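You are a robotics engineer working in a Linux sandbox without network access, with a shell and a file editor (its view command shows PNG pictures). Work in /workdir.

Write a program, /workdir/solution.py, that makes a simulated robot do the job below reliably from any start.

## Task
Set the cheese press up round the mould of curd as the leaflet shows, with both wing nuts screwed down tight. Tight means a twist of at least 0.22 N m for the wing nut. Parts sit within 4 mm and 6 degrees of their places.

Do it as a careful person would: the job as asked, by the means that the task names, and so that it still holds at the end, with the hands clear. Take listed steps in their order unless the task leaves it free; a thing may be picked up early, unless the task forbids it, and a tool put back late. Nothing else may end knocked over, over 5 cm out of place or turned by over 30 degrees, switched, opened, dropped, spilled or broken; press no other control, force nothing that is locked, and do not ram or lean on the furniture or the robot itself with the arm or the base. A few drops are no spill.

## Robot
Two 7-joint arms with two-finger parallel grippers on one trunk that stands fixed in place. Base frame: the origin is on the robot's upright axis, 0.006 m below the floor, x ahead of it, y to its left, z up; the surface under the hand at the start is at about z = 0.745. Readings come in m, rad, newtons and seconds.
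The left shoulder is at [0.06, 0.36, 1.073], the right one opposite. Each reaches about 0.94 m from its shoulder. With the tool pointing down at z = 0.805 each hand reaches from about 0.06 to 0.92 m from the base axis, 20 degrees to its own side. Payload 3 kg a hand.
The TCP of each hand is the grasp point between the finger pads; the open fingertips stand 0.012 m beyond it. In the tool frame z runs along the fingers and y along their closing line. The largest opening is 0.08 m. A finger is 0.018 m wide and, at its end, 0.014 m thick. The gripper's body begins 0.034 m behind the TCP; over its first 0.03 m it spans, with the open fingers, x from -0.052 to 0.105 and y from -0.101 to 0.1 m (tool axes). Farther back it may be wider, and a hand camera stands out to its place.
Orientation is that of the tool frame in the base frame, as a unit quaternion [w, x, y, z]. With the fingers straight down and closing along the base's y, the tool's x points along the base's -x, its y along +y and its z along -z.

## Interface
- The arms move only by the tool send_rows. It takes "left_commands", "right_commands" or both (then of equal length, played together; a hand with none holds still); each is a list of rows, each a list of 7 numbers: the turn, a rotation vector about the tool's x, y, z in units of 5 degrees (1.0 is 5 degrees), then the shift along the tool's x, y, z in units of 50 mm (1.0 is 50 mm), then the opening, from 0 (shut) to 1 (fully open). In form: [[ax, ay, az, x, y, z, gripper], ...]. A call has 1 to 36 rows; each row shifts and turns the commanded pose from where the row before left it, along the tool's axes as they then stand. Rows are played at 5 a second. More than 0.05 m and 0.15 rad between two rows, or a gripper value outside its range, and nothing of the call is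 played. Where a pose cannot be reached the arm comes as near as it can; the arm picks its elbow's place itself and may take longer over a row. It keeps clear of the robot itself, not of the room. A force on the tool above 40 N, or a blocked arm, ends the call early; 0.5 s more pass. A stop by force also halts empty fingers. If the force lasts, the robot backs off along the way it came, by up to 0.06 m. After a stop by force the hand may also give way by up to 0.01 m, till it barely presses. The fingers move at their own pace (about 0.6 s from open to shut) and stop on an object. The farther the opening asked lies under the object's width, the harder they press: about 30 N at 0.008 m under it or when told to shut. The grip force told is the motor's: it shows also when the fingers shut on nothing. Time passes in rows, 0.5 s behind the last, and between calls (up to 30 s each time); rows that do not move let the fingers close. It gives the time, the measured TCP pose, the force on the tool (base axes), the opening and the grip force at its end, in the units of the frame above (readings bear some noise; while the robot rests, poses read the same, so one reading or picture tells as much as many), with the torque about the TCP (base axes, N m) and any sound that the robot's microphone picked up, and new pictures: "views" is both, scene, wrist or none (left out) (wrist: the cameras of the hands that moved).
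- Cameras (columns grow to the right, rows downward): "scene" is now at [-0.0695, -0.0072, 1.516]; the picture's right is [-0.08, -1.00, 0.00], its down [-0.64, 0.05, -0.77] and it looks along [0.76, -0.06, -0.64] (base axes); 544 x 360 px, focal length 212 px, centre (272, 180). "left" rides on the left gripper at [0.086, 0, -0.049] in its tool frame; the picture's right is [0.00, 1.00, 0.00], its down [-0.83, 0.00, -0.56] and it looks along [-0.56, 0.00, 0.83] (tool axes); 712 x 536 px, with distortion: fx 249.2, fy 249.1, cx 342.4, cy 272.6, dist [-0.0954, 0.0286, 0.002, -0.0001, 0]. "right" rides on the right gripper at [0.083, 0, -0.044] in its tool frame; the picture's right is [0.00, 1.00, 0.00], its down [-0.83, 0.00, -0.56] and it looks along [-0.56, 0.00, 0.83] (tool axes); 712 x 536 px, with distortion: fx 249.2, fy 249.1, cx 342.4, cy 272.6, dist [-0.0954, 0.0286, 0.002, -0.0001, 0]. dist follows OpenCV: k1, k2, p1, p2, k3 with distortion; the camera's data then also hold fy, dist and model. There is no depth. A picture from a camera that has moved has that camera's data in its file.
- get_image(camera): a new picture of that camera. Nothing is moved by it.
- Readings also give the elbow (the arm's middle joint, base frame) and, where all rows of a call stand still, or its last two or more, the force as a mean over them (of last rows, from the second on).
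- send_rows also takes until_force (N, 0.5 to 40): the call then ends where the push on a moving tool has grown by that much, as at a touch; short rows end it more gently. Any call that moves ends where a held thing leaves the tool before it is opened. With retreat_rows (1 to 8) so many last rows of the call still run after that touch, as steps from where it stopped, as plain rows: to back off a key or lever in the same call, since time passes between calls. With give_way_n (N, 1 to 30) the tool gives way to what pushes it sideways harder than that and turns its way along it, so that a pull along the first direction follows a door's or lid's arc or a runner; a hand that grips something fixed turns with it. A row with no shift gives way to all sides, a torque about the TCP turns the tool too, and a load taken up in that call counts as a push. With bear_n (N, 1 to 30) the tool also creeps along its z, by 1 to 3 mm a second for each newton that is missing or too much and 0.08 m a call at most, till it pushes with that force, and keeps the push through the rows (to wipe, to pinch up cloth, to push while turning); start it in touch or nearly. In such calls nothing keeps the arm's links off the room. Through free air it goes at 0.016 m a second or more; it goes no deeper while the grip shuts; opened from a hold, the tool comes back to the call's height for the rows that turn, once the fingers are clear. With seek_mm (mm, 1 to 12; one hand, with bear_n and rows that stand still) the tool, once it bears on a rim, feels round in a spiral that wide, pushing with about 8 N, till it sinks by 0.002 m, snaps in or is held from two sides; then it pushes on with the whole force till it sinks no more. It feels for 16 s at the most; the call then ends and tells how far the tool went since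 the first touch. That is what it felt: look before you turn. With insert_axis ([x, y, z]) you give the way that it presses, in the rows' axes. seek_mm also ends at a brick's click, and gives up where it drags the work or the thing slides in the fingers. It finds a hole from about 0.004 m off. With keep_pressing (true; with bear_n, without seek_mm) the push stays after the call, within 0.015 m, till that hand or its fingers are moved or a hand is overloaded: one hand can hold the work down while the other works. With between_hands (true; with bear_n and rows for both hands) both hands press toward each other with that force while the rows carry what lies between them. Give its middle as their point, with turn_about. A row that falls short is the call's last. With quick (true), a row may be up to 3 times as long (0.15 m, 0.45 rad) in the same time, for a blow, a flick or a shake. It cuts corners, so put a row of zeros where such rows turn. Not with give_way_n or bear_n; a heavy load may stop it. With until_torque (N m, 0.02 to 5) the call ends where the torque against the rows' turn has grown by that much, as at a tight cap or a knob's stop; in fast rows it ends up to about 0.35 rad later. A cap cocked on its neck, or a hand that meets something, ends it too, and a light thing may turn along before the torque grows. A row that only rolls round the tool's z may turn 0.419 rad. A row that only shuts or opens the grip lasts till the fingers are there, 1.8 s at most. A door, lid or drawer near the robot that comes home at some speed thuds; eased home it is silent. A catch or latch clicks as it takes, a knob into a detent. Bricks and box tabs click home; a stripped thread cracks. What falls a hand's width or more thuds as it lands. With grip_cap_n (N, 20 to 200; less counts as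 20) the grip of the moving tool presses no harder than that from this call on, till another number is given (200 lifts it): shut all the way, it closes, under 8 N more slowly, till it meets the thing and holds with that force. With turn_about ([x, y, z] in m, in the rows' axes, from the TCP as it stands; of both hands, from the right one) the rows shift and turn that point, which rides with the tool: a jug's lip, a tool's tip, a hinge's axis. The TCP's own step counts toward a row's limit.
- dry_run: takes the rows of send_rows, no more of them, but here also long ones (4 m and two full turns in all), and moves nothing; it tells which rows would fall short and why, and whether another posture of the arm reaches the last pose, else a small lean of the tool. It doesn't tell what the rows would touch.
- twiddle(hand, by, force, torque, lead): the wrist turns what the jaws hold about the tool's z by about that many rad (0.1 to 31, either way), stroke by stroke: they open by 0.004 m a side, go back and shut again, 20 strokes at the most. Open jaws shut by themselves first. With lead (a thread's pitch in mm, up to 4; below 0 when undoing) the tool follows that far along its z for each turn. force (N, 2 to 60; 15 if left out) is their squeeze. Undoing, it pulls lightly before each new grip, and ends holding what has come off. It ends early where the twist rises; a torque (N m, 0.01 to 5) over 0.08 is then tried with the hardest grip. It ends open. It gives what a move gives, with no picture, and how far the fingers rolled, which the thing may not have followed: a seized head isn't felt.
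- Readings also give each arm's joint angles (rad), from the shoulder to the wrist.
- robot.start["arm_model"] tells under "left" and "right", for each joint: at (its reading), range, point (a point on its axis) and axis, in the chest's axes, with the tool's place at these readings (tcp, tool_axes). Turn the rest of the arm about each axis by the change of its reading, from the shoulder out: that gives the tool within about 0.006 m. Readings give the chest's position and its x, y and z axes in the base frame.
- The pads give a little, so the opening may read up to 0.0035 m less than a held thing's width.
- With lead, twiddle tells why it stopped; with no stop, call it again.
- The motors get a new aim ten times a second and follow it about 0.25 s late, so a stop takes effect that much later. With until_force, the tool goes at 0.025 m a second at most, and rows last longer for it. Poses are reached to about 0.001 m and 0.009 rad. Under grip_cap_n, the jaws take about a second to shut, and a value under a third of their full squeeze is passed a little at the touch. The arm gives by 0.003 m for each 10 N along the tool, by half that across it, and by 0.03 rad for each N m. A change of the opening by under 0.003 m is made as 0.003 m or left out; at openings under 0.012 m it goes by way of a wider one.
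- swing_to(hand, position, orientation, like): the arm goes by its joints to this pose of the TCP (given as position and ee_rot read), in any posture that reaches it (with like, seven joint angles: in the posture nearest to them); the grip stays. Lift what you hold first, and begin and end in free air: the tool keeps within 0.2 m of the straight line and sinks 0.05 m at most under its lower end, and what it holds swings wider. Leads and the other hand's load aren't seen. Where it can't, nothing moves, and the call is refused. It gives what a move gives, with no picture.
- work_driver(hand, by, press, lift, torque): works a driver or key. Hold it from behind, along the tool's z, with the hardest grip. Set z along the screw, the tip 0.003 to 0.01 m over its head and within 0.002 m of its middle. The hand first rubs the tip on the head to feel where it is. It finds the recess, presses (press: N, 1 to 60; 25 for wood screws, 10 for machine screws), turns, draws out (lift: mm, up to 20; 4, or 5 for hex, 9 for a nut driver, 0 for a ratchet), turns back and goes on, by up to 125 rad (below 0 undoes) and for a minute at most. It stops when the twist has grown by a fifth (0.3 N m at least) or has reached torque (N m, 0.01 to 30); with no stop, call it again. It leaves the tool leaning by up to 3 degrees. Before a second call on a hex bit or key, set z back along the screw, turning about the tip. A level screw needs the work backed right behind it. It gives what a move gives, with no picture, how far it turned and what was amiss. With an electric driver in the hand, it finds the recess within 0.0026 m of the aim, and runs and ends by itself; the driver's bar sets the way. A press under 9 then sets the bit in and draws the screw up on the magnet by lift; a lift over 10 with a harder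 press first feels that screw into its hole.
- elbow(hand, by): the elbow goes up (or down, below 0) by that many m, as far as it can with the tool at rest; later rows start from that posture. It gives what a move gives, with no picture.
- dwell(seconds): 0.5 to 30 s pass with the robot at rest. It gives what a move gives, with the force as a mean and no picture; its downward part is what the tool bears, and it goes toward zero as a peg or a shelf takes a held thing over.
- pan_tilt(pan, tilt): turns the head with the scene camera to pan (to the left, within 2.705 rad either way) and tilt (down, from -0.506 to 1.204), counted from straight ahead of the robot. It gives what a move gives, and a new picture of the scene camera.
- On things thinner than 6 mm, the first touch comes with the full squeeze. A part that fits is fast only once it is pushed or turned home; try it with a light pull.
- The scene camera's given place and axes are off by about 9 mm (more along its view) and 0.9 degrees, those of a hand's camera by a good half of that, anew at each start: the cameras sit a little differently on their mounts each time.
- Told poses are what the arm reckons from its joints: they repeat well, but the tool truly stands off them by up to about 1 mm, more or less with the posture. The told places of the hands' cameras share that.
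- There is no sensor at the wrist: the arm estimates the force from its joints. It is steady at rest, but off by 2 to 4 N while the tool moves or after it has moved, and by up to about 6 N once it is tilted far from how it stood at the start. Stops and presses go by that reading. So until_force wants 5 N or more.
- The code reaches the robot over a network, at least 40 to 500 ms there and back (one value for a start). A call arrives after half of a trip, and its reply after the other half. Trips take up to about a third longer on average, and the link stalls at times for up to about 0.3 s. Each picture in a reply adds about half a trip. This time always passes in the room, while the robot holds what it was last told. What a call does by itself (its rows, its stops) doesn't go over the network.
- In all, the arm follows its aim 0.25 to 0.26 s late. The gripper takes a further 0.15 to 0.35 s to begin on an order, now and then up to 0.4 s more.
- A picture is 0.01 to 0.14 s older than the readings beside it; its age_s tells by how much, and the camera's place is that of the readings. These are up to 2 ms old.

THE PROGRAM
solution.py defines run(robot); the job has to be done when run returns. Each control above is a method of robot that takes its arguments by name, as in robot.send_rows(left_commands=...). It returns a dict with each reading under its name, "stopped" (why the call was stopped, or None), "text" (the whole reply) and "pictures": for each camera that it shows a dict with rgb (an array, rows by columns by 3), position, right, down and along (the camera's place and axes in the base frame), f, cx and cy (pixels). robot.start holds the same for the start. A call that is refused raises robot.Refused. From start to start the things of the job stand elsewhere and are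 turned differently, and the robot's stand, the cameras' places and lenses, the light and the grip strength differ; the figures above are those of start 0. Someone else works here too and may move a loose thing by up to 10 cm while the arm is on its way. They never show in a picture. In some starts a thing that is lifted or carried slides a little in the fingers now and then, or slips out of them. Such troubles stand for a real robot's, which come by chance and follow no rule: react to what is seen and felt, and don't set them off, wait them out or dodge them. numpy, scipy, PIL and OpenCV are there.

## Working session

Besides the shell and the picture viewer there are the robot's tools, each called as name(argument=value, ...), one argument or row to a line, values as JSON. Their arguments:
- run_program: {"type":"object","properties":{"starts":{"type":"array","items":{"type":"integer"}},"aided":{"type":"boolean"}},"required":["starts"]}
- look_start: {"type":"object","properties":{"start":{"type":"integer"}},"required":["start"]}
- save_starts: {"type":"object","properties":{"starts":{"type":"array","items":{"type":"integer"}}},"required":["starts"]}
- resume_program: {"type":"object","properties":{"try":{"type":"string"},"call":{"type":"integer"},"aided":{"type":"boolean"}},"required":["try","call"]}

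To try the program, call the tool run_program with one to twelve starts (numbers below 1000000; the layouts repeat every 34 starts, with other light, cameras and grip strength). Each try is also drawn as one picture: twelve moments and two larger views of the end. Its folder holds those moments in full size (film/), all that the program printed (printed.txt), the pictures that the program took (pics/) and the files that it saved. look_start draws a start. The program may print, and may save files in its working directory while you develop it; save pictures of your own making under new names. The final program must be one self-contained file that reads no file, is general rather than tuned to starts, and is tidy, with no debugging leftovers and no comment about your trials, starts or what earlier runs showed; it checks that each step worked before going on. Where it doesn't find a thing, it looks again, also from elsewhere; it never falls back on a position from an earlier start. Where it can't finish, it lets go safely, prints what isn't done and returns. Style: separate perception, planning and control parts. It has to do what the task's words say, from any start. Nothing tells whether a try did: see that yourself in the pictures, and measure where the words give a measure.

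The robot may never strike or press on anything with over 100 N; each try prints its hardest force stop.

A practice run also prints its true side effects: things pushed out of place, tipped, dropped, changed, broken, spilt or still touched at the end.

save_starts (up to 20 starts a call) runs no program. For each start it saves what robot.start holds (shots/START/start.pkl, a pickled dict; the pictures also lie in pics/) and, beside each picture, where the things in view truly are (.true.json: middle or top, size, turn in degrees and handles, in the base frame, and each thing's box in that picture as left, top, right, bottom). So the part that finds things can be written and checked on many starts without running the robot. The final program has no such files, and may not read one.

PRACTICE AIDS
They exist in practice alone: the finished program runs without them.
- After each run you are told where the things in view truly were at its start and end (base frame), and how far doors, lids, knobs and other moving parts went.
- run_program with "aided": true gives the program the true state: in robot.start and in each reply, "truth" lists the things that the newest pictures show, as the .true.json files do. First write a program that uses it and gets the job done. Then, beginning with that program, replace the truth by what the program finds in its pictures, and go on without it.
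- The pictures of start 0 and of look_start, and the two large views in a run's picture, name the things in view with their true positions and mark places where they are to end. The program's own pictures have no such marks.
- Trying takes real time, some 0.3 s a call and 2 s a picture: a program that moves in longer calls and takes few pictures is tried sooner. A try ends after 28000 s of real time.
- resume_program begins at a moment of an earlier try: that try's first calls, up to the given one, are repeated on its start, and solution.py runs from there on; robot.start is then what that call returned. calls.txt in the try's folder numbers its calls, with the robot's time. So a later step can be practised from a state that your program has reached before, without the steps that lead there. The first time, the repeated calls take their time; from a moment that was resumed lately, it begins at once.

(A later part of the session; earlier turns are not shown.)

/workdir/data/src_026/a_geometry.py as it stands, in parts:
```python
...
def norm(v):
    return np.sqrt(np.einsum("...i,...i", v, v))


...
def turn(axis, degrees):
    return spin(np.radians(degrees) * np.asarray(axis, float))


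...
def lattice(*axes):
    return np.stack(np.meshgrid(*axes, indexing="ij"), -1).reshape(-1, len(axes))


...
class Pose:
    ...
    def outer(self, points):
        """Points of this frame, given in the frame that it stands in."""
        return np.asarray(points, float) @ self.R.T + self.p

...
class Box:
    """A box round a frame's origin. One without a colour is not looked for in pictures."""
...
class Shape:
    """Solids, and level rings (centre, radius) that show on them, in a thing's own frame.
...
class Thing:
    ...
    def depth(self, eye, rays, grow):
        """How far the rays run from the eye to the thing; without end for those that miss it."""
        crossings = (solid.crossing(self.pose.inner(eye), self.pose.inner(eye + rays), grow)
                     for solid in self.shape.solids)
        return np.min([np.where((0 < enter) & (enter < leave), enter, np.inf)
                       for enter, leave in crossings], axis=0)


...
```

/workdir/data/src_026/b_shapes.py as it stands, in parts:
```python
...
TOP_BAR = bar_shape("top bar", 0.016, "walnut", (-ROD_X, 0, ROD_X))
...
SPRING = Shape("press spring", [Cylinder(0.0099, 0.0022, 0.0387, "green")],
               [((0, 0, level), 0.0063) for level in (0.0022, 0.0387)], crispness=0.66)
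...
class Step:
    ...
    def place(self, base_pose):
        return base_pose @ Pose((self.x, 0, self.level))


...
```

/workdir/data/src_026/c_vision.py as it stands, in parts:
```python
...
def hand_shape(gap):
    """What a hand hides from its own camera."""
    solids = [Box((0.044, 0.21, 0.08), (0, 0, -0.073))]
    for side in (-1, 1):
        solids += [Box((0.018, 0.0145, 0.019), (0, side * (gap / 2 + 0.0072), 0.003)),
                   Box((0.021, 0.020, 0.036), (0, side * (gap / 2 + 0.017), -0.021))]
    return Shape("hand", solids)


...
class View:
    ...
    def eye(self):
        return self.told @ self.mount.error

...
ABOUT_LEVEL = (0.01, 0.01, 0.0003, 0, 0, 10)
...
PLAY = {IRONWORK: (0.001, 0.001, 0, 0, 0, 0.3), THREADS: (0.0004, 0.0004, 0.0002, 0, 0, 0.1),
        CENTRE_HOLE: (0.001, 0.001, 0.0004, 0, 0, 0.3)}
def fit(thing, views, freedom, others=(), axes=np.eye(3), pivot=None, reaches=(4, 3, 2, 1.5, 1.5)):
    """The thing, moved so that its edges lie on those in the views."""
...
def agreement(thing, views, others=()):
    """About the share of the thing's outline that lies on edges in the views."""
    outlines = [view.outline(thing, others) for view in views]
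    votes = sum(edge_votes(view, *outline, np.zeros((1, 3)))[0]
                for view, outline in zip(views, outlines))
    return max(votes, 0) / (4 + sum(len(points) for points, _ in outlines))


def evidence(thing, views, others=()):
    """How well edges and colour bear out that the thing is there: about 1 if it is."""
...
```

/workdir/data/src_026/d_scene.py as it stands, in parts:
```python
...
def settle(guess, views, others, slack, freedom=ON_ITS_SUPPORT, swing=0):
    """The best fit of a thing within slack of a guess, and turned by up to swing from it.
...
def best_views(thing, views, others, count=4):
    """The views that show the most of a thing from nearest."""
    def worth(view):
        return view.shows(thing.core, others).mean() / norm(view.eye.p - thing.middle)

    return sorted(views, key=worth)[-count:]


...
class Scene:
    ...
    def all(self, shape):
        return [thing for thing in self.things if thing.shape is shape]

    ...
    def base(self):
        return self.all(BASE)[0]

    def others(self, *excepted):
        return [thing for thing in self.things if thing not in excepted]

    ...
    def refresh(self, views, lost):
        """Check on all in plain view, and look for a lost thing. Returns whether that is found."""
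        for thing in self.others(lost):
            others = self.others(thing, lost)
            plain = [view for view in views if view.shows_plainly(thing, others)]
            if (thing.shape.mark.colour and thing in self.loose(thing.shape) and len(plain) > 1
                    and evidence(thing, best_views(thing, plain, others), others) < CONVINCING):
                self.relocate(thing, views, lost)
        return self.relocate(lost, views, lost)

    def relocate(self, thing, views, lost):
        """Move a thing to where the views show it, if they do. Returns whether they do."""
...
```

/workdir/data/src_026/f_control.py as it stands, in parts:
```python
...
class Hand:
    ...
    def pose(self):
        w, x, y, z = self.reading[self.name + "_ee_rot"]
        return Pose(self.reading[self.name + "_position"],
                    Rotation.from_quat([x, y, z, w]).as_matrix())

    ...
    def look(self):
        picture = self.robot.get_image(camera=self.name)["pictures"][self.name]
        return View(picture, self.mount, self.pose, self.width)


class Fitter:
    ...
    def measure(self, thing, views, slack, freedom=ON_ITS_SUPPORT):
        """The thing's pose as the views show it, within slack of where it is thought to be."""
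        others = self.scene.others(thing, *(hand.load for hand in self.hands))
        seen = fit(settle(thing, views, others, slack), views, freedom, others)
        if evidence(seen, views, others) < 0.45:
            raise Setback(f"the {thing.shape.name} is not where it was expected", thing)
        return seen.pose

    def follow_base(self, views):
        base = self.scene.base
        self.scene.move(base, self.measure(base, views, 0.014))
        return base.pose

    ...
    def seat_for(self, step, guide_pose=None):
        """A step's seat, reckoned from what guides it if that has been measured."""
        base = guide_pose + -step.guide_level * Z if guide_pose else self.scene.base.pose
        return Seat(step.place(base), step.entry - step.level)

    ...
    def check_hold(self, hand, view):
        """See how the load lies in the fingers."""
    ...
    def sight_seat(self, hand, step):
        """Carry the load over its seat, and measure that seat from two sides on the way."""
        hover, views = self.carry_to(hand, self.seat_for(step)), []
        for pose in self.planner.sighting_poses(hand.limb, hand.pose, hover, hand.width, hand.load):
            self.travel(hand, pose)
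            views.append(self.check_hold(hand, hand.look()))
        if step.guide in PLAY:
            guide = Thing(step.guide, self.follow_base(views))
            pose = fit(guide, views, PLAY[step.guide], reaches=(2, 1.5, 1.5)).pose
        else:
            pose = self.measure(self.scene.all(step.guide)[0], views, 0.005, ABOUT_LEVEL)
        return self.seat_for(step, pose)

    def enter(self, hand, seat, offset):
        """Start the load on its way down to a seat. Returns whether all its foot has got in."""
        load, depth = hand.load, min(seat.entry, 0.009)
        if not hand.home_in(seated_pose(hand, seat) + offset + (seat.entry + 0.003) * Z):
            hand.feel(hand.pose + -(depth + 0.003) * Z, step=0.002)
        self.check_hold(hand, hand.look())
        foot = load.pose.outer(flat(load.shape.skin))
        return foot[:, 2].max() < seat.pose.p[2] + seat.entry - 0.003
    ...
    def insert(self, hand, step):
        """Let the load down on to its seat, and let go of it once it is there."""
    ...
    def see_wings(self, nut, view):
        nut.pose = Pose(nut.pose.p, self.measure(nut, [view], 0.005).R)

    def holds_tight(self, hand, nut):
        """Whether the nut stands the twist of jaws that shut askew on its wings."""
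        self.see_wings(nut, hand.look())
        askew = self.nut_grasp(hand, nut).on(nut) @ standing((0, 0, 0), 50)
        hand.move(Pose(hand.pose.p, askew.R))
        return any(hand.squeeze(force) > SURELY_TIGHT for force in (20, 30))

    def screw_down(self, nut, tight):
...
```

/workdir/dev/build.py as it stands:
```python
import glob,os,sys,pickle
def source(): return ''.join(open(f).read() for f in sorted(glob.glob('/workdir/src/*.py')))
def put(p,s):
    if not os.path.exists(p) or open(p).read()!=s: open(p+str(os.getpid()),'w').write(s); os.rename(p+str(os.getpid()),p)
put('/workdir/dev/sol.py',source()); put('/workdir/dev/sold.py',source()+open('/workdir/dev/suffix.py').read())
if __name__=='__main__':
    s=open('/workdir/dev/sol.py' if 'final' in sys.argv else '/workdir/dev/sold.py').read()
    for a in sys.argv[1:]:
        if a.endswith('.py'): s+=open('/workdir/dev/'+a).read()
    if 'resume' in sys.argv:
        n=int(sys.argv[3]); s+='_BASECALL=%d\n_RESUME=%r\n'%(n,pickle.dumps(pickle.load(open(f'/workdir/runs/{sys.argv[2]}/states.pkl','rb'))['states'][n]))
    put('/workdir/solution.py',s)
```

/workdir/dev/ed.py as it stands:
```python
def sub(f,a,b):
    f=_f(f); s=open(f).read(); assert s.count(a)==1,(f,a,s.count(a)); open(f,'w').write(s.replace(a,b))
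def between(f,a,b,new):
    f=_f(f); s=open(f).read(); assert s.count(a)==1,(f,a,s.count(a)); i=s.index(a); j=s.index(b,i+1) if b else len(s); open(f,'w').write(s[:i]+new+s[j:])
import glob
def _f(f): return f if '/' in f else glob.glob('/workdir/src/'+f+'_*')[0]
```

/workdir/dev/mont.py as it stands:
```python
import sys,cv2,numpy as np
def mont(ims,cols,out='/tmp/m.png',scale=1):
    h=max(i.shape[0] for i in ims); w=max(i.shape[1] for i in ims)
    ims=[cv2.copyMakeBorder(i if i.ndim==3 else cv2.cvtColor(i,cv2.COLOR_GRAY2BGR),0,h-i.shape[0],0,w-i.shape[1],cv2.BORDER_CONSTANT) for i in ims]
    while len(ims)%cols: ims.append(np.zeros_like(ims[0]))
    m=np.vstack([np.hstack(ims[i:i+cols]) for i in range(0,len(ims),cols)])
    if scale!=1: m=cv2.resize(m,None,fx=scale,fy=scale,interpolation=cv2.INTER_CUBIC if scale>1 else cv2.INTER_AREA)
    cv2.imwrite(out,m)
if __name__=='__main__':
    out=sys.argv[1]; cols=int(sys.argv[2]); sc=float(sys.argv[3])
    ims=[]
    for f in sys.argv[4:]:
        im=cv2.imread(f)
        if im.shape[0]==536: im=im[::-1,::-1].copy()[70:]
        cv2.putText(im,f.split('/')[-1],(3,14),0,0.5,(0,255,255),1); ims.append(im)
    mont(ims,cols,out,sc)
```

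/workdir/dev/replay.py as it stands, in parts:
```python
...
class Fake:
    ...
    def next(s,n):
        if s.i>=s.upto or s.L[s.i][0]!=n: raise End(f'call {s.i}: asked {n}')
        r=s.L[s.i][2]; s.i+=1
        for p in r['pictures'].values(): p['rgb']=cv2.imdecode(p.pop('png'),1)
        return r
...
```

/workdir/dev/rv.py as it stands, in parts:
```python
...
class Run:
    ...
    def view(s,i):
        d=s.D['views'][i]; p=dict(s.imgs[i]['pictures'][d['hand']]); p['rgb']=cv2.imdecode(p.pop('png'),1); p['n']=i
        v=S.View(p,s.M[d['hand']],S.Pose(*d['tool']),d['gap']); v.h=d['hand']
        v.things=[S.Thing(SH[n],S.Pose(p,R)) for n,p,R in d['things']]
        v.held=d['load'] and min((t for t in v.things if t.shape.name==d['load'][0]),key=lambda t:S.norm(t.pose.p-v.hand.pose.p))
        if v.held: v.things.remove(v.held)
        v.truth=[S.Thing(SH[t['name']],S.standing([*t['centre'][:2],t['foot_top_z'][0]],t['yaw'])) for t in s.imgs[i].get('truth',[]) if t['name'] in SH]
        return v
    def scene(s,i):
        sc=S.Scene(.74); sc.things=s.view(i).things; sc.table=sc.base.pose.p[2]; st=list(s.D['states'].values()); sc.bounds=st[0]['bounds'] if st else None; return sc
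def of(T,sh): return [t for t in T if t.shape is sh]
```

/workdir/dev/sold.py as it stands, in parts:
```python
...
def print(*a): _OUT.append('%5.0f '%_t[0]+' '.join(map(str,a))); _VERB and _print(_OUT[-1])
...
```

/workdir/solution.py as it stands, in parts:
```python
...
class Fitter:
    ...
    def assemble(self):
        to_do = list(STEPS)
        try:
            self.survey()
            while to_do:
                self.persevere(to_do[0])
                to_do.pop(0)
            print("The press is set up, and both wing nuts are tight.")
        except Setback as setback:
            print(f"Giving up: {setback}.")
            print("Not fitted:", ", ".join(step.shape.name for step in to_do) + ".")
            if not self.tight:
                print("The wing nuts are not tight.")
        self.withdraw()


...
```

View /tmp/m.png

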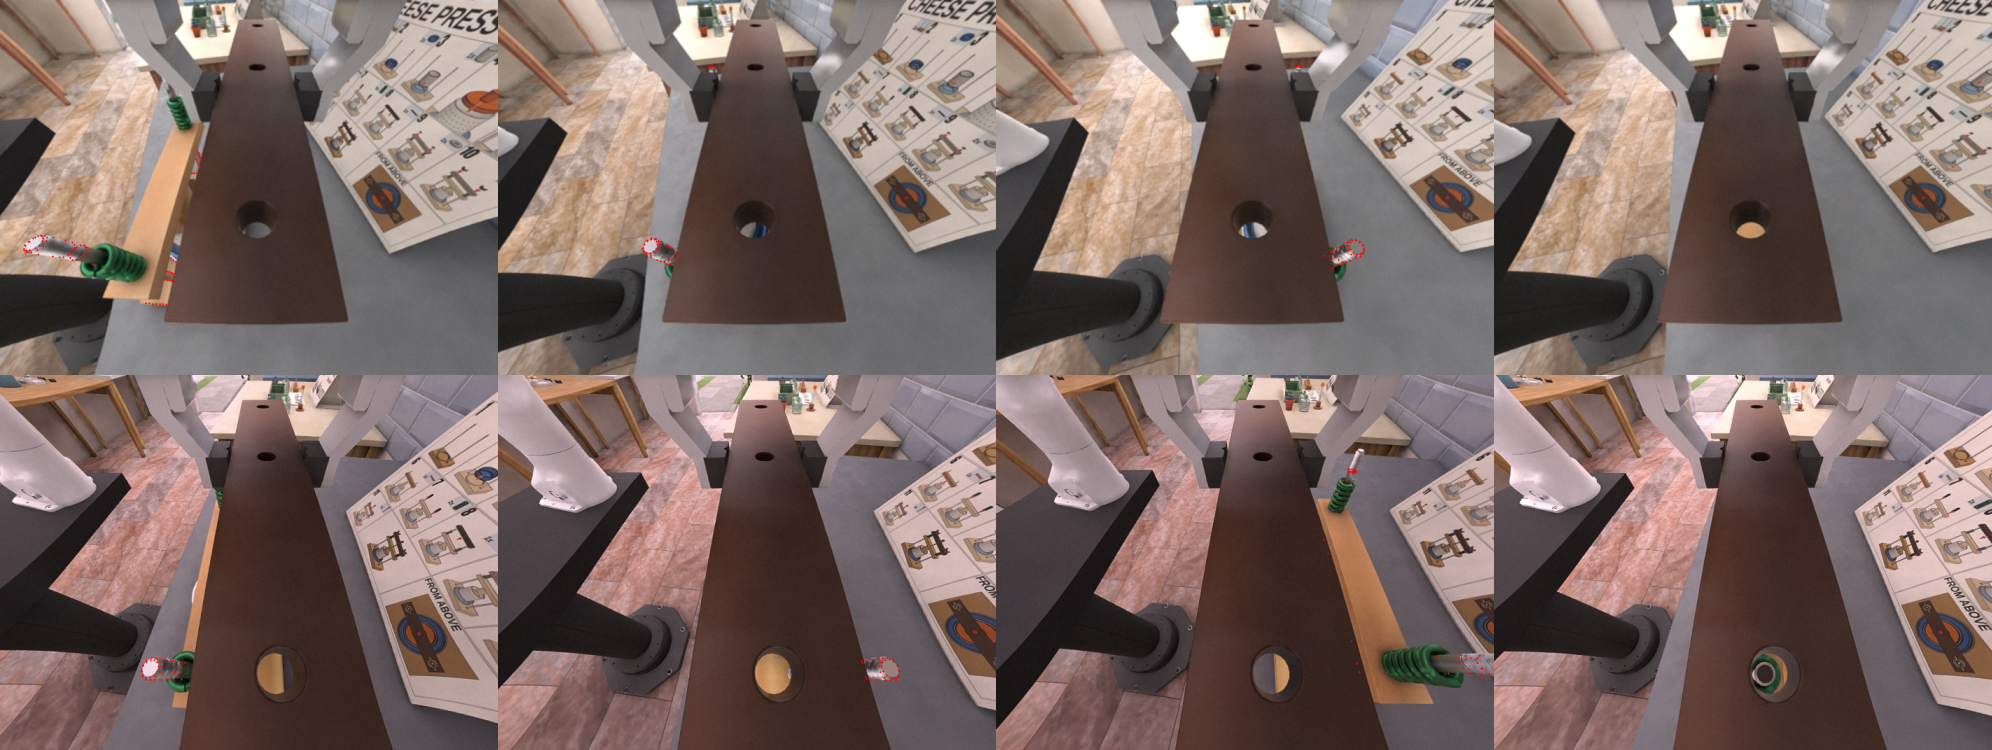

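```bash
cd /workdir/runs; for d in 025_start* 026_start*; do echo -n "${d#0??_start}: "; awk '/== install/{b=($0~/ bar /)} b&&/measure press base/{s=$0; sub(/.*\] /,"",s); gsub(/TRUEERR|tilt 0|yaw| 0.0\)/,"",s); printf "%s", s} b&&/entered/{printf "%s | ",substr($3,1,1)}' $d/log.txt; echo; done | cut -c1-230
```

```text
20: (-0.6 -0.1 -0.1° ev 0.94   (-1.0 0.1 -0.4)  -0.2 T | (-0.0 0.8 -0.1° ev 0.58   (-0.3 0.3 -0.4)  -0.0 T | 
21: (-0.1 -0.2 0.3° ev 0.90   (-0.8 0.5 0.5)  0.3 T | (-2.4 -0.4 1.4° ev 0.51   (-1.6 -0.2 0.5)  1.8 F | F | (2.1 0.4 -1.4° ev 0.61   (0.5 0.2 0.5)  0.4 T | 
22: (-0.0 0.3 -0.0° ev 0.89   (-1.0 0.3 0.5)  0.1 T | (1.3 0.1 -0.9° ev 0.51   (0.9 -0.4 0.5)  -0.8 F | T | (-1.4 0.7 0.7° ev 0.67   (0.5 0.3 0.5)  -0.1 F | T | 
23: (0.1 -0.0 0.5° ev 0.91   (0.8 0.0 0.1)  -0.2 T | (-0.4 0.4 0.0° ev 0.60   (-0.1 0.5 0.1)  -0.1 T | 
24: (-0.3 0.2 0.5° ev 0.96   (-1.2 -0.1 0.2)  0.3 T | (0.4 -0.6 0.0° ev 0.83   (-0.7 -0.7 0.2)  0.5 T | 
25: (0.5 0.6 0.2° ev 0.90   (0.5 1.4 -0.1)  0.5 T | (0.2 -0.6 -0.1° ev 0.93   (-0.2 -0.4 -0.1)  0.3 T | 
26: (0.7 0.2 0.6° ev 0.89   (0.8 0.7 -0.0)  -0.1 T | (0.1 0.1 -0.1° ev 0.98   (0.8 0.8 -0.0)  -0.2 T | 
27: (-0.3 -0.3 0.0° ev 0.99   (-0.2 0.4 0.9)  -0.1 T | (0.4 0.2 -0.1° ev 1.18   (-0.0 0.7 0.9)  0.1 T | 
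28: (0.2 0.6 0.3° ev 0.93   (-0.7 0.7 0.3)  -0.5 T | (-1.8 1.3 -0.4° ev 0.60   (0.2 2.0 0.3)  -0.1 T | T | (-2.6 -0.3 -0.1° ev 0.61   (-2.4 1.8 0.3)  -0.2 F | F | (2.4 0.2 0.1° ev 0.67   (-0.0 2.0 0.3)  -0.1 F | T | 
29: (1.0 -0.3 -0.4° ev 0.98   (-0.6 0.2 0.4)  -0.1 T | (-0.2 -0.3 -0.1° ev 0.85   (-0.3 0.1 0.4)  0.0 T | 
30: (-0.0 0.0 -0.1° ev 0.95   (-0.4 0.5 0.4)  0.3 T | (0.3 0.2 -0.1° ev 0.66   (-0.5 0.1 0.4)  0.6 T | 
31: (0.2 0.4 -0.0° ev 1.00   (-0.6 -1.0 1.4)  0.1 T | (-0.7 -0.4 -0.0° ev 0.63   (-0.9 -0.7 1.4)  0.5 T | 
0: (0.7 0.8 0.3° ev 0.96   (-0.1 0.6 0.6)  0.1 T | (0.0 -0.1 0.0° ev 1.03   (0.0 0.6 0.6)  0.2 T | 
1: (0.5 -0.1 0.4° ev 0.94   (0.8 1.0 0.2)  0.8 T | T | (-0.8 -0.6 0.2° ev 0.61   (-0.4 -0.8 0.2)  0.7 T | 
12: (0.2 -0.1 0.5° ev 0.94   (0.1 0.2 -0.3)  -0.5 T | (-0.7 0.2 -0.2° ev 0.56   (0.3 0.8 -0.3)  -0.7 T | 
2: (-0.3 -0.3 0.1° ev 0.97   (-0.6 -0.4 0.3)  0.2 T | (0.3 0.2 -0.0° ev 1.02   (0.1 -0.1 0.3)  0.2 T | 
21: (-0.2 -0.4 0.2° ev 0.96   (-0.8 0.5 0.5)  0.2 T | (0.1 0.5 -0.2° ev 0.67   (0.4 0.6 0.5)  0.3 T | 
23: (0.3 -0.4 0.5° ev 0.93   (1.3 -0.4 -0.2)  0.1 T | (-1.8 -0.5 0.2° ev 0.76   (-0.2 -1.0 -0.2)  0.0 T | 
32: (-0.0 0.1 0.6° ev 0.94   (-1.2 -0.2 0.3)  0.2 T | (-0.1 -0.1 -0.0° ev 1.04   (-1.4 -0.4 0.3)  0.3 T | 
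33: (0.5 0.6 0.0° ev 0.88   (0.9 0.0 0.9)  0.1 T | (-0.1 -0.1 -0.1° ev 0.99   (0.5 -0.5 0.9)  0.0 T | 
6: (0.1 -0.2 0.1° ev 0.94   (0.9 -0.3 1.4)  0.2 T | (0.1 -0.0 -0.0° ev 0.86   (1.2 -0.5 1.4)  0.2 T | 
7: (0.9 -0.9 0.5° ev 0.95   (0.6 -0.7 1.2)  -0.1 T | (-0.5 0.8 -0.3° ev 0.66   (0.0 0.5 1.2)  -0.4 T | 
8: (-0.5 -0.4 0.3° ev 0.97   (-0.2 0.2 -0.6)  -0.1 T | (0.6 0.3 -0.4° ev 0.71   (0.7 0.7 -0.6)  -0.3 F | T | 
9: (-0.0 0.2 0.2° ev 0.93   (-0.3 -0.8 0.6)  -0.1 T | (-0.1 -0.3 -0.0° ev 0.91   (0.1 -0.9 0.6)  0.1 T | 
```

```bash
cd /workdir/dev && cat > /tmp/a.py <<'E'
import sys; sys.path.insert(0,'/workdir/dev')
from rv import *
def hs(gap):
    so=[S.Box((0.044, 0.21, 0.08), (0, 0, -0.073))]
    for side in (-1,1):
        so+=[S.Box((0.018, 0.0145, 0.019), (0, side * (gap / 2 + 0.0072), 0.003)),S.Box((0.021, 0.009, 0.044), (0, side * (gap / 2 + 0.020), -0.021),R=S.turn(S.X,30*side))]
    return S.Shape('hand',so)
out=[]
for r,i in (('026_start7',71),('026_start23',88),('026_start23',3)):
    v=Run(r).view(i); im=v.picture['rgb'][:,:,::-1].copy(); px=S.lattice(np.arange(536),np.arange(712))[:,::-1].astype(float)
    rays=v.rays(px)@v.eye.R.T
    for sh,c in ((v.hand.shape,(0,0,255)),(hs(Run(r).D['views'][i]['gap']),(0,255,0))):
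        m=np.isfinite(S.Thing(sh,v.hand.pose).depth(v.eye.p,rays,0.0008)).reshape(536,712).astype(np.uint8)
        cv2.drawContours(im,cv2.findContours(m,cv2.RETR_LIST,cv2.CHAIN_APPROX_NONE)[0],-1,c,1)
    out.append(im[::-1,::-1][:220])
mont([cv2.resize(o,None,fx=1.5,fy=1.5) for o in out],1)
E
python /tmp/a.py
```

```text
(no output)
```

View /tmp/m.png

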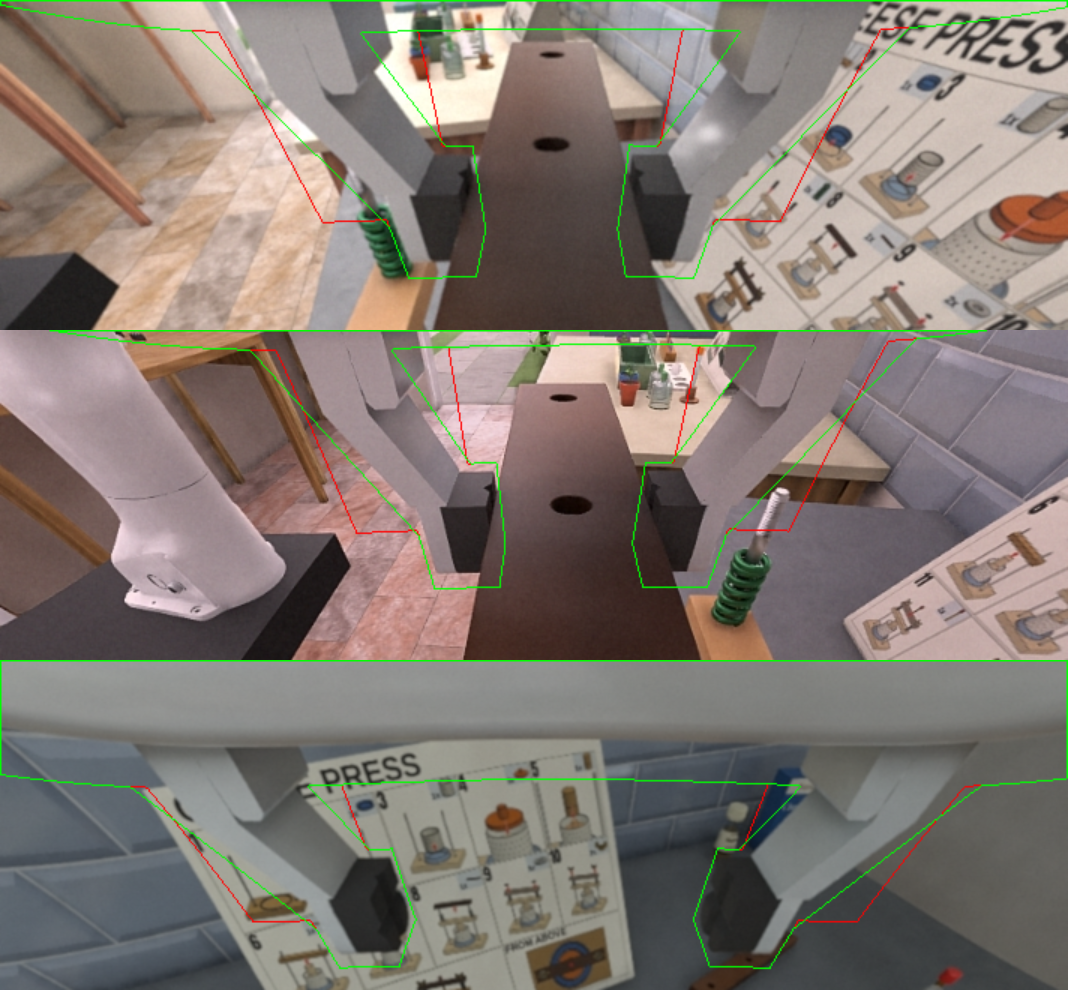

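```bash
cd /workdir/dev && python - <<'E'
from ed import *
sub('c','''                   Box((0.021, 0.020, 0.036), (0, side * (gap / 2 + 0.017), -0.021))]''','''                   Box((0.021, 0.009, 0.044), (0, side * (gap / 2 + 0.0193), -0.021),
                       R=turn(X, 30 * side))]''')
E
cat > bartest.py <<'E'
from rv import *
for r in sys.argv[1:]:
    R=Run(r); D=R.D['views']; ids=[i for i,d in enumerate(D) if d['load'] and d['load'][0]=='top bar' and d['tool'][0][2]>.98]
    if not ids: continue
    ids=ids[:4]; V=[R.view(i) for i in ids]
    for v in V: v.load=v.held
    sc=R.scene(ids[0]); b=sc.base; oth=sc.others(b)
    tr=[t for v in map(R.view,range(ids[0]-8,ids[0])) for t in of(v.truth,S.BASE)][-1]
    last=next(i for i,d in enumerate(D) if d['load'] and d['load'][0]=='wing nut'); W=of(R.view(last).things,S.WASHER)
    def show(p): return ' '.join('(%4.1f %4.1f)'%tuple(1000*(p.outer(x*S.X)-b.pose.outer(x*S.X))[:2]) for x in (-.088,.088))
    seen=S.fit(S.settle(b,V,oth,.014),V,S.ON_ITS_SUPPORT,oth); a=S.fit(S.Thing(S.THREADS,seen.pose),V,S.PLAY[S.THREADS],reaches=(2,1.5,1.5))
    c=S.settle(S.Thing(S.THREADS,b.pose),V,(),.002,S.PLAY[S.THREADS],.1)
    ev=[]
    for s in sorted(sc.all(S.SPRING),key=lambda s:S.norm(s.pose.p-V[-1].eye.p)):
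        o=sc.others(s); ev.append(S.evidence(S.settle(s,V,o,.003),V,o))
    print(r[-2:],'ev %.2f'%S.evidence(seen,V,oth),show(a.pose),'ag %.2f'%S.agreement(a,V),'|',show(c.pose),'ag %.2f'%S.agreement(c,V),'springs',np.array(ev),flush=True)
E
python bartest.py $(ls ../runs | grep '^02[56]_')
```

```text
20 ev 0.59 ( 0.0  0.8) (-0.1  0.8) ag 0.38 | (-0.2  0.9) (-0.2  0.9) ag 0.38 springs [0.53 0.34]
21 ev 0.51 (-4.6 -0.8) (-0.4  0.0) ag 0.37 | (-0.6  0.2) (-0.4  0.2) ag 0.39 springs [0.38 0.37]
22 ev 0.51 ( 2.6 -0.3) ( 0.0  0.5) ag 0.38 | (-0.1  0.6) (-0.1  0.6) ag 0.39 springs [0.36 0.2 ]
23 ev 0.60 (-0.4  0.3) (-0.3  0.4) ag 0.47 | (-0.2  0.3) (-0.3  0.3) ag 0.48 springs [0.44 0.71]
24 ev 0.86 ( 0.6 -0.4) ( 0.6 -0.4) ag 0.29 | ( 0.3 -0.1) ( 0.4 -0.1) ag 0.30 springs [0.74 0.  ]
25 ev 0.97 ( 0.4 -0.1) ( 0.1 -0.0) ag 0.20 | ( 0.4  0.4) ( 0.3  0.5) ag 0.22 springs [1.13 0.  ]
26 ev 1.00 ( 0.0 -0.0) (-0.4 -0.1) ag 0.34 | (-0.3 -0.1) (-0.4 -0.1) ag 0.34 springs [1.18 0.03]
27 ev 1.21 ( 0.3  0.1) ( 0.2  0.1) ag 0.36 | ( 0.0 -0.1) ( 0.0 -0.1) ag 0.34 springs [1.08 0.  ]
28 ev 0.20 (-27.9 -4.2) (-0.5 -0.3) ag 0.38 | (-0.8 -0.3) (-0.6 -0.3) ag 0.39 springs [0.35 0.  ]
29 ev 0.98 (-0.2  0.1) (-0.4  0.1) ag 0.19 | (-0.2  0.6) (-0.3  0.6) ag 0.25 springs [0.19 0.  ]
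30 ev 0.74 ( 0.8  0.1) ( 0.4  0.2) ag 0.50 | ( 0.5  0.1) ( 0.4  0.2) ag 0.50 springs [0.9 0. ]
31 ev 0.69 (-0.7 -0.0) (-0.7 -0.0) ag 0.40 | (-0.4  0.3) (-0.5  0.3) ag 0.46 springs [0.57 0.25]
t0 ev 1.01 ( 0.0 -0.0) ( 0.0 -0.0) ag 0.31 | (-0.0 -0.0) ( 0.0 -0.0) ag 0.31 springs [1.12 0.88]
t1 ev 0.59 (-1.1 -0.6) (-0.5 -0.4) ag 0.13 | (-0.7  0.4) (-0.6  0.5) ag 0.22 springs [0.85 0.85]
12 ev 0.49 (-0.3  0.2) (-1.1  0.2) ag 0.29 | (-0.4  0.3) (-0.7  0.3) ag 0.29 springs [0.99 0.76]
t2 ev 1.01 ( 0.4  0.4) ( 0.3  0.4) ag 0.28 | ( 0.1  0.5) ( 0.1  0.5) ag 0.29 springs [1.14 0.81]
21 ev 0.62 ( 0.5  0.6) (-0.2  0.5) ag 0.35 | ( 0.1  0.6) (-0.2  0.6) ag 0.35 springs [0.89 0.89]
23 ev 0.35 ( 0.1  0.3) (-0.1  0.3) ag 0.35 | (-0.0  0.2) (-0.1  0.2) ag 0.35 springs [0.93 1.  ]
32 ev 1.05 ( 0.2 -0.0) ( 0.1 -0.0) ag 0.26 | ( 0.1 -0.0) ( 0.2 -0.0) ag 0.26 springs [1.14 0.72]
33 ev 0.96 (-0.1 -0.1) (-0.3 -0.1) ag 0.22 | (-0.2 -0.0) (-0.3 -0.0) ag 0.22 springs [1.15 0.65]
t6 ev 0.86 (-0.2  0.3) (-0.1  0.2) ag 0.18 | (-0.3  0.5) (-0.2  0.5) ag 0.19 springs [1.13 0.77]
t7 ev 0.44 ( 0.1  0.1) (-0.0  0.2) ag 0.34 | ( 0.0  0.2) ( 0.0  0.2) ag 0.35 springs [0.85 0.93]
t8 ev 0.64 ( 1.1  0.1) (-0.1  0.4) ag 0.27 | (-0.8  0.7) (-0.7  0.6) ag 0.33 springs [0.84 1.08]
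t9 ev 0.91 ( 0.0 -0.0) ( 0.0 -0.0) ag 0.20 | ( 0.1  0.4) (-0.0  0.4) ag 0.22 springs [0.97 0.77]
```

```bash
cd /workdir/dev && python - <<'E'
from ed import *
sub('f','''            views.append(self.check_hold(hand, hand.look()))
        if step.guide in PLAY:
            guide = Thing(step.guide, self.follow_base(views))
            pose = fit(guide, views, PLAY[step.guide], reaches=(2, 1.5, 1.5)).pose
        else:
            pose = self.measure(self.scene.all(step.guide)[0], views, 0.005, ABOUT_LEVEL)
        return self.seat_for(step, pose)
''','''            views.append(self.check_hold(hand, hand.look()))
        return self.seat_for(step, self.measure_guide(step, views))

    def measure_guide(self, step, views):
        if step.guide not in PLAY:
            return self.measure(self.scene.all(step.guide)[0], views, 0.005, ABOUT_LEVEL)
        if step.shape is not TOP_BAR:
            guide = Thing(step.guide, self.follow_base(views))
            return fit(guide, views, PLAY[step.guide], reaches=(2, 1.5, 1.5)).pose
        # The top bar hides the base, so the nearer spring has to show that the press is in place.
        spring = min(self.scene.all(SPRING), key=lambda one: norm(one.pose.p - views[-1].eye.p))
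        self.measure(spring, views, 0.003)
        guide = Thing(step.guide, self.scene.base.pose)
        return settle(guide, views, (), 0.002, PLAY[step.guide], swing=0.1).pose
''')
sub('f','''        self.see_wings(nut, hand.look())
        askew''','''        try:
            self.see_wings(nut, hand.look())
        except Setback:  # the base has given way, and taken the nut from between the jaws
            return False
        askew''')
sub('d','''        for thing in self.others(lost):
            others = self.others(thing, lost)
''','''        if lost is not self.base:
            self.relocate(self.base, views, lost)
        for thing in self.others(lost, self.base):
            others = self.others(thing, lost)
''')
E
python lint.py long; grep -n "def refresh" -A34 ../src/d_scene.py
cat > /tmp/a.py <<'E'
import sys; sys.path.insert(0,'/workdir/dev')
from rv import *
for r,a,sh in (('026_start21',129,S.NUT),('026_start7',75,S.TOP_BAR),('026_start23',90,S.TOP_BAR),('025_start29',37,S.PUSHER),('025_start23',179,S.NUT),('025_start21',241,S.NUT)):
    R=Run(r); sc=R.scene(a); V=[R.view(i) for i in range(a,a+13)]; b=sc.base; tr=[t for v in V for t in of(v.truth,S.BASE)][-1]
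    lost=min(sc.all(sh),key=lambda t:S.norm(t.pose.p-R.view(a-1).hand.pose.p))
    print(r,'before',1000*(b.pose.p-tr.pose.p),'%.1f'%(b.pose.yaw-tr.pose.yaw),end=' ')
    for W in (V[:10],V):
        t0=time.time(); ok=sc.relocate(b,W,lost); o=sc.others(b,lost)
        print('|',ok,1000*(b.pose.p-tr.pose.p),'%.1f'%(b.pose.yaw-tr.pose.yaw),'ev %.2f'%S.evidence(b,S.best_views(b,W,o),o),'%.0fs'%(time.time()-t0),end=' ')
    print()
E
python /tmp/a.py
```

```text
217:    def refresh(self, views, lost):
218-        """Check on all in plain view, and look for a lost thing. Returns whether that is found."""
219-        if lost is not self.base:
220-            self.relocate(self.base, views, lost)
221-        for thing in self.others(lost, self.base):
222-            others = self.others(thing, lost)
223-            plain = [view for view in views if view.shows_plainly(thing, others)]
224-            if (thing.shape.mark.colour and thing in self.loose(thing.shape) and len(plain) > 1
225-                    and evidence(thing, best_views(thing, plain, others), others) < CONVINCING):
226-                self.relocate(thing, views, lost)
227-        return self.relocate(lost, views, lost)
228-
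229-    def relocate(self, thing, views, lost):
230-        """Move a thing to where the views show it, if they do. Returns whether they do."""
231-        riders = self.riders(thing)
232-        others = self.others(thing, lost, *riders)
233-        twins = [other for other in others if other.shape is thing.shape]
234-        radius, needed = (1.0, CONVINCING) if thing is lost else (0.12, CONVINCING + 0.2)
235-        best = None
236-        for guess in self.whereabouts(thing, views, others, radius):
237-            freedom = ASKEW if guess.pose.tilt > 2 else ON_ITS_SUPPORT
238-            riding = [rider.at(guess.pose @ thing.pose.inverse() @ rider.pose) for rider in riders]
239-            sureness, seen = sighting(guess, views, others + riding, freedom)
240-            sureness -= 0.3 * norm(flat(seen.middle - thing.middle)) + 0.05 * (freedom is ASKEW)
241-            if sureness > needed and apart(seen, twins):
242-                needed, best = sureness, seen
243-        if best:
244-            two_ended = best.shape is PUSHER and best.fallen
245-            self.move(thing, right_way_round(best, views, others) if two_ended else best.pose)
246-        return bool(best)
247-
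248-    def whereabouts(self, thing, views, others, radius):
249-        """Guesses at how a thing lies that may have been moved or dropped."""
250-        yield thing
251-        for step in STEPS:
026_start21 before [-7.81 -3.16  0.47] 3.6 | True [-0.01  0.34  0.47] -0.2 ev 0.92 4s | True [-0.23  0.15  0.47] -0.5 ev 0.99 4s 
026_start7 before [ 0.47 -0.47  1.17] -0.1 | True [-0.18 -0.01  1.17] -0.3 ev 0.80 6s | True [ 0.56 -0.38  1.17] -0.1 ev 0.97 5s 
026_start23 before [-0.16 -0.24 -0.15] -0.0 | True [ 0.67 -0.38 -0.15] -0.1 ev 0.96 5s | True [ 0.78 -0.31 -0.15] -0.1 ev 1.03 4s 
025_start29 before [-0.59 -0.56  0.44] 0.2 | True [-0.12 -0.68  0.44] 0.1 ev 1.00 5s | True [-0.13 -0.69  0.44] 0.1 ev 1.00 5s 
025_start23 before [-0.09  1.57  0.11] -0.0 | True [0.29 0.17 0.11] 0.0 ev 0.48 5s | True [ 0.48 -0.17  0.11] 0.3 ev 0.44 5s 
025_start21 before [ 0.38 -1.    0.54] -0.3 | True [-0.43 -0.12  0.54] -0.1 ev 0.92 5s | True [ 0.82 -0.3   0.54] -0.0 ev 1.08 4s 
```

```bash
cd /workdir/dev && cat inject.py droptest.py; cat dsum; ls ../runs | cut -c1-3 | uniq -c | tr '\n' ' '; grep -ah 'has left\|has turned' ../runs/0{1[5-9],20,21,25,26}_*/log.txt | sed 's/.*again: //' | sort | uniq -c
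```

```text
# ---- dev: injected drops
_DROP=[None]; _dice=[None]
_follow=Hand.follow
def _follow2(h,poses,**o):
    if h.load and _DROP[0] is not None and not o:
        if _DROP[0]>=len(poses): _DROP[0]-=len(poses)
        else:
            k=_DROP[0]; _DROP[0]=None; poses=(poses+poses[-1:]*3)[:k+4]; rows=[]; g=h.width+.007; t=h.load; h.load=None
            for i,(a,b) in enumerate(zip([h.pose,*poses],poses)):
                s=a.inverse()@b; rows.append(np.r_[np.degrees(rotvec(s.R))/5,s.p/.05,(g if i>=k else 0)/WIDE_OPEN].tolist())
            h.order('send_rows',**{h.name+'_commands':rows}); t.pose=h.pose@h.hold; h.gap=g
            print(' DROP',t.shape.name,'row',k,'height %.0f'%(1000*(t.lowest-_F[-1].scene.table)))
            raise Setback('the %s has left the fingers'%t.shape.name)
    return _follow(h,poses,**o)
Hand.follow=_follow2

def _assemble(s):
    s.survey(); dice=np.random.default_rng(int(1e5*s.scene.table)); _mark('drops')(s)
    order=[5,8,10,12,7,6,9,11,4,3,2,1,0] if dice.random()<.5 else [0,1,2,3,4,5,6,8,9,10,11,12,7]
    done=[]
    for i in order:
        step=STEPS[i]; c=[t for t in s.scene.loose(step.shape) if t not in done]
        if not c: continue
        t=min(c,key=lambda t:t.pose.p[1]); done.append(t); s.in_doubt=t; seat=s.seat_for(step); _mark('drop')(s,step); setback=None; drops=0
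        for k in range(4):
            try:
                if setback: print('Looking again:',setback); s.recover(setback)
                hand=s.take(t,s.bring_within_reach(t,seat))
                if drops<1+(i in (10,12)):
                    drops+=1; _DROP[0]=int(dice.integers(0,5)); s.travel(hand,s.carry_to(hand,seat))
                print('RECOVERED',t.shape.name); s.put_aside(hand); setback=None; break
            except Setback as e: setback=e
            except Exception: print(traceback.format_exc()[-700:]); setback=Setback('bug'); break
        if setback:
            print('FAILED',t.shape.name,setback)
            try: s.free_hands()
            except Setback as e: print('stuck',e); return
Fitter.assemble=_assemble
#!/bin/bash
# one line per part of a drop test
for r in "$@"; do echo "## $r"; W=300 ./lg $r | awk '
/== (drop|install|tighten)/{printf "\n%s %s@%s:",$4,$5,$1; next}
/DROP/{printf " D%s",$NF; next}
/relocate/{t=""; if(match($0,/tilt [0-9]+\/[0-9]+/)) t=substr($0,RSTART+5,RLENGTH-5); printf " %s%s",($0~/True/?"+":"-"),t; next}
/ take /{match($0,/tilt [0-9>]+/); s=substr($0,RSTART+5,RLENGTH-5); printf " T%s",(s=="0>0"?"":s); next}
/ slide /{printf " slide"; next}
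/Looking again/{ if($0!~/has left the fingers/ || prev!~/DROP/){sub(/.*Looking again: (the )?/,""); printf " {%s}",$0}; next}
/RECOVERED/{printf " OK"; next}
/FAILED|stuck|Error/{$1=""; printf " !!%s",$0}
{prev=$0}' | sed 's/{[a-z ]* has left the fingers.\?}/{left}/g; s/[a-z ]* is not where it was expected/notthere/g; s/the fingers //g; s/fingers //g'; echo; done
      1 003       1 004       1 005       1 006       1 007       1 008      12 009       1 010       1 011       1 012       4 013       4 014       4 015       4 016       3 017       1 018       1 019       1 020      12 021       6 022      12 023      12 025      12 026       1     raise Setback(f"the {name} has left the fingers")
      1   455 SETBACK the pressure bar has left the fingers
      1   714 SETBACK the top bar has left the fingers
      1 <run_path>.Setback: the gauge pin has left the fingers
      1 the follower disc has left the fingers.
      2 the gauge pin has left the fingers.
      5 the pusher block has left the fingers.
      1 the steel washer has turned in the fingers.
      2 the wing nut has left the fingers.grep: ../runs/020_*/log.txt: No such file or directory
```

```bash
cd /workdir/dev && python - <<'E'
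from ed import *
sub('f','''        except Setback as setback:
            print(f"Giving up: {setback}.")''','''        except Exception as trouble:  # whatever it is, the hands still have to let go safely
            print(f"Giving up: {trouble}.")''')
E
python lint.py long; python build.py final; cp -r ../src ../data/src_027; wc -l ../solution.py; md5sum ../solution.py; grep -n "open(\|pickle\|truth\|print(" ../solution.py; grep -n "#" ../solution.py | grep -v '=====' | cut -c1-150
```

```text
2283 ../solution.py
3f356078212a9b0d60b96a88473d8a62  ../solution.py
2237:                    print(f"Looking again: {setback}.")
2258:            print("The press is set up, and both wing nuts are tight.")
2260:            print(f"Giving up: {trouble}.")
2261:            print("Not fitted:", ", ".join(step.shape.name for step in to_do) + ".")
2263:                print("The wing nuts are not tight.")
20:# Geometry
266:        self.crispness = crispness  # the share of its outline that shows as edges in a picture
267:        self.mark = mark or solids[0]  # the solid whose colour gives the thing away
271:        self.period = period  # the turn after which it looks the same; 0 if it is round
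353:# The shapes of the things
359:NUT_DOWN = 0.2315  # the level of a nut that meets its washer
363:PAD_MIDDLE = 0.005  # beyond the TCP
415:# The attitudes in which a part may come to rest when it has fallen over.
426:    x: float  # along the base
427:    level: float  # of the part's foot above the table
428:    entry: float  # the level from which it has to be let straight down
429:    guide: Shape = IRONWORK  # the thing that it is aimed by
453:# Perception
456:ROUGH_TABLE = 0.74  # the table's height, to within some 0.015
458:# Tints against the grey table top in the same picture, and their spreads.
513:    error: Pose  # how it truly sits, in the frame that the robot tells for it
514:    grey: np.ndarray = None  # the tint that it gives the table
515:    place: Pose = None  # of that told frame on the tool
531:        self.load = None  # what the hand holds, where that hides things
653:# Edges of a finger, in mm: along the tool's x, outwards from the pad's face, along the tool's z.
752:# How far a fit may shift a thing (m) and turn it (degrees), along and about three axes.
804:CONVINCING = 0.55  # the evidence at which a thing counts as seen
894:# What there is to find, how many of it, and how far above the table it stands; large things first.
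1078:            if shape is NUT:  # brass may have much the same tint as wood
1108:# Planning
1113:BARRED = 100  # the cost of what can't be done
1115:ROOMY = 0.03  # more clearance than this is of no further use
1177:        self.side, self.shoulder = side, shoulder  # side is 1 on the left, -1 on the right
1253:    width: float  # between the pads
1254:    gap: float  # the opening to come and go with
1255:    level: float  # of the pads' middle above the part's foot
1256:    floor: float  # the fingertips stay this far above its foot
1257:    lift: float  # that brings it clear of its peg
1258:    spots: tuple = ((0.0, 0.0),)  # for the pads, seen from above; they close along the part's y
1260:    drop: float = 0.0005  # it is let go this far above its seat
1261:    slack: float = 0.003  # or, at a touch, this far
1263:    tips: tuple = (0,)  # it rights itself if it is set down tipped by so much
1264:    roll: float = 0  # about the fingers; 90 takes a fallen part by its ends
1291:# The ways to take a part that has fallen over. The first is the best for standing it up.
1330:    facing: np.ndarray  # the axes that the part is reckoned to have
1332:    lean: float = 0  # about the closing line
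1333:    cant: float = 0  # of the closing line, which adds to the reach
1366:    press: Pose  # of the tool, in the bar's frame
1367:    track: list  # the bar's poses
1376:        self.tried = []  # the tool's poses at earlier grasps, so that a failed one gives way
1695:# Control
1699:TOUCH = 7.0  # N
1700:SURELY_TIGHT = 0.28  # N m; the job asks for 0.22
1701:FULL_TWIST = 0.38  # N m; a moving arm reads the twist only roughly
1702:FEED = 0.85 * PITCH / (2 * np.pi)  # of a nut for each rad of the fingers, which slip on its hub
1703:BOUT = 0.003  # a nut is turned down by so much between two looks
1705:ELBOW_UP = [0, 0.25, 0, 1.66, 0, 1.24]  # rad
1713:        self.missing = missing  # a thing that was not seen at its place
1724:        self.load, self.hold = None, None  # the thing in the hand, and its pose in the tool's frame
1725:        self.rules, self.watch = None, None  # how that thing is handled, and watched
1843:    # ---- getting about
1867:    # ---- looking round
1946:    # ---- taking and seating parts
2063:        # The top bar hides the base, so the nearer spring has to show that the press is in place.
2120:    # ---- screwing the nuts down
2156:        except Setback:  # the base has given way, and taken the nut from between the jaws
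2195:    # ---- setbacks
2259:        except Exception as trouble:  # whatever it is, the hands still have to let go safely
```

run_program(
  starts=[343,344,345,350,351,353,354,355,356,357,358,359],
)

```text
start 343: the simulator could not run this start; take another

start 344: the simulator could not run this start; take another

start 345: the simulator could not run this start; take another

start 350: the simulator could not run this start; take another

start 351: the simulator could not run this start; take another

start 353: the simulator could not run this start; take another

start 354: the simulator could not run this start; take another

start 355: the simulator could not run this start; take another

start 356: the simulator could not run this start; take another

start 357: the simulator could not run this start; take another

start 358: the simulator could not run this start; take another

start 359: the simulator could not run this start; take another
```

```bash
cd /workdir; df -h . /tmp | cat; du -sh runs data shots dev; ls runs | tail -15; free -m; ps aux --sort=-%cpu | head -5 | cut -c1-160; python -c "import ast;ast.parse(open('solution.py').read());print('parses')"; python -c "import runpy;print(callable(runpy.run_path('solution.py')['run']))"
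```

```text
Filesystem      Size  Used Avail Use% Mounted on
/dev/vda        252G   15G   67G  18% /
/dev/vda        252G   15G   67G  18% /
13G	runs
121M	data
219M	shots
164M	dev
026_start7
026_start8
026_start9
027_start343
027_start344
027_start345
027_start350
027_start351
027_start353
027_start354
027_start355
027_start356
027_start357
027_start358
027_start359
               total        used        free      shared  buff/cache   available
Mem:            3984         365        3412          13         459        3619
Swap:              0           0           0
USER       PID %CPU %MEM    VSZ   RSS TTY      STAT START   TIME COMMAND
root      5322  0.6  0.0      0     0 ?        I    12:08   3:35 [kdamond.0]
root         1  0.4  0.3  67532 15204 ?        S<Ll 06:52   3:44 /process_api --firecracker-init --addr 0.0.0.0:2024 --max-ws-buffer-size 32768 --block-local-co
root     11518  0.0  0.0      0     0 ?        I    21:48   0:00 [kworker/1:2-mm_percpu_wq]
parses
True
```

look_start(
  start=343,
)

```text
time_s: 0.0
left_position: [0.4784, 0.0779, 1.0145]
left_ee_rot: [-0.002, 0.001, 1.0, 0.0]
left_wrist_force: [0.0, 0.0, 0.0]
left_ft_torque: [0.0, 0.0, 0.0]
left_gripper_width: 0.0801
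left_gripper_force: 0.0
left_joint angles: [0.476, -0.059, 0.115, 2.293, 0.012, 0.909, 0.583]
left_elbow: [0.1119, 0.323, 1.3929]
right_position: [0.5097, -0.2833, 1.0555]
right_ee_rot: [0.001, 0.0, 1.0, 0.0]
right_wrist_force: [0.0, 0.0, 0.0]
right_ft_torque: [0.0, 0.0, 0.0]
right_gripper_width: 0.0801
right_gripper_force: 0.1
right_joint angles: [0.086, -0.257, 0.08, 2.395, 0.024, 1.002, 0.15]
right_elbow: [0.0588, -0.354, 1.4]
chest position: [-0.0, -0.0001, 1.073]
chest axes: [[1.0, -0.0001, 0.0], [0.0001, 1.0, 0.0], [0.0, 0.0, 1.0]]
head pan, tilt: [-0.031, 0.723]
pictures: runs/028_start343/pics/000_scene.png, runs/028_start343/pics/000_right.png, runs/028_start343/pics/000_left.png
```

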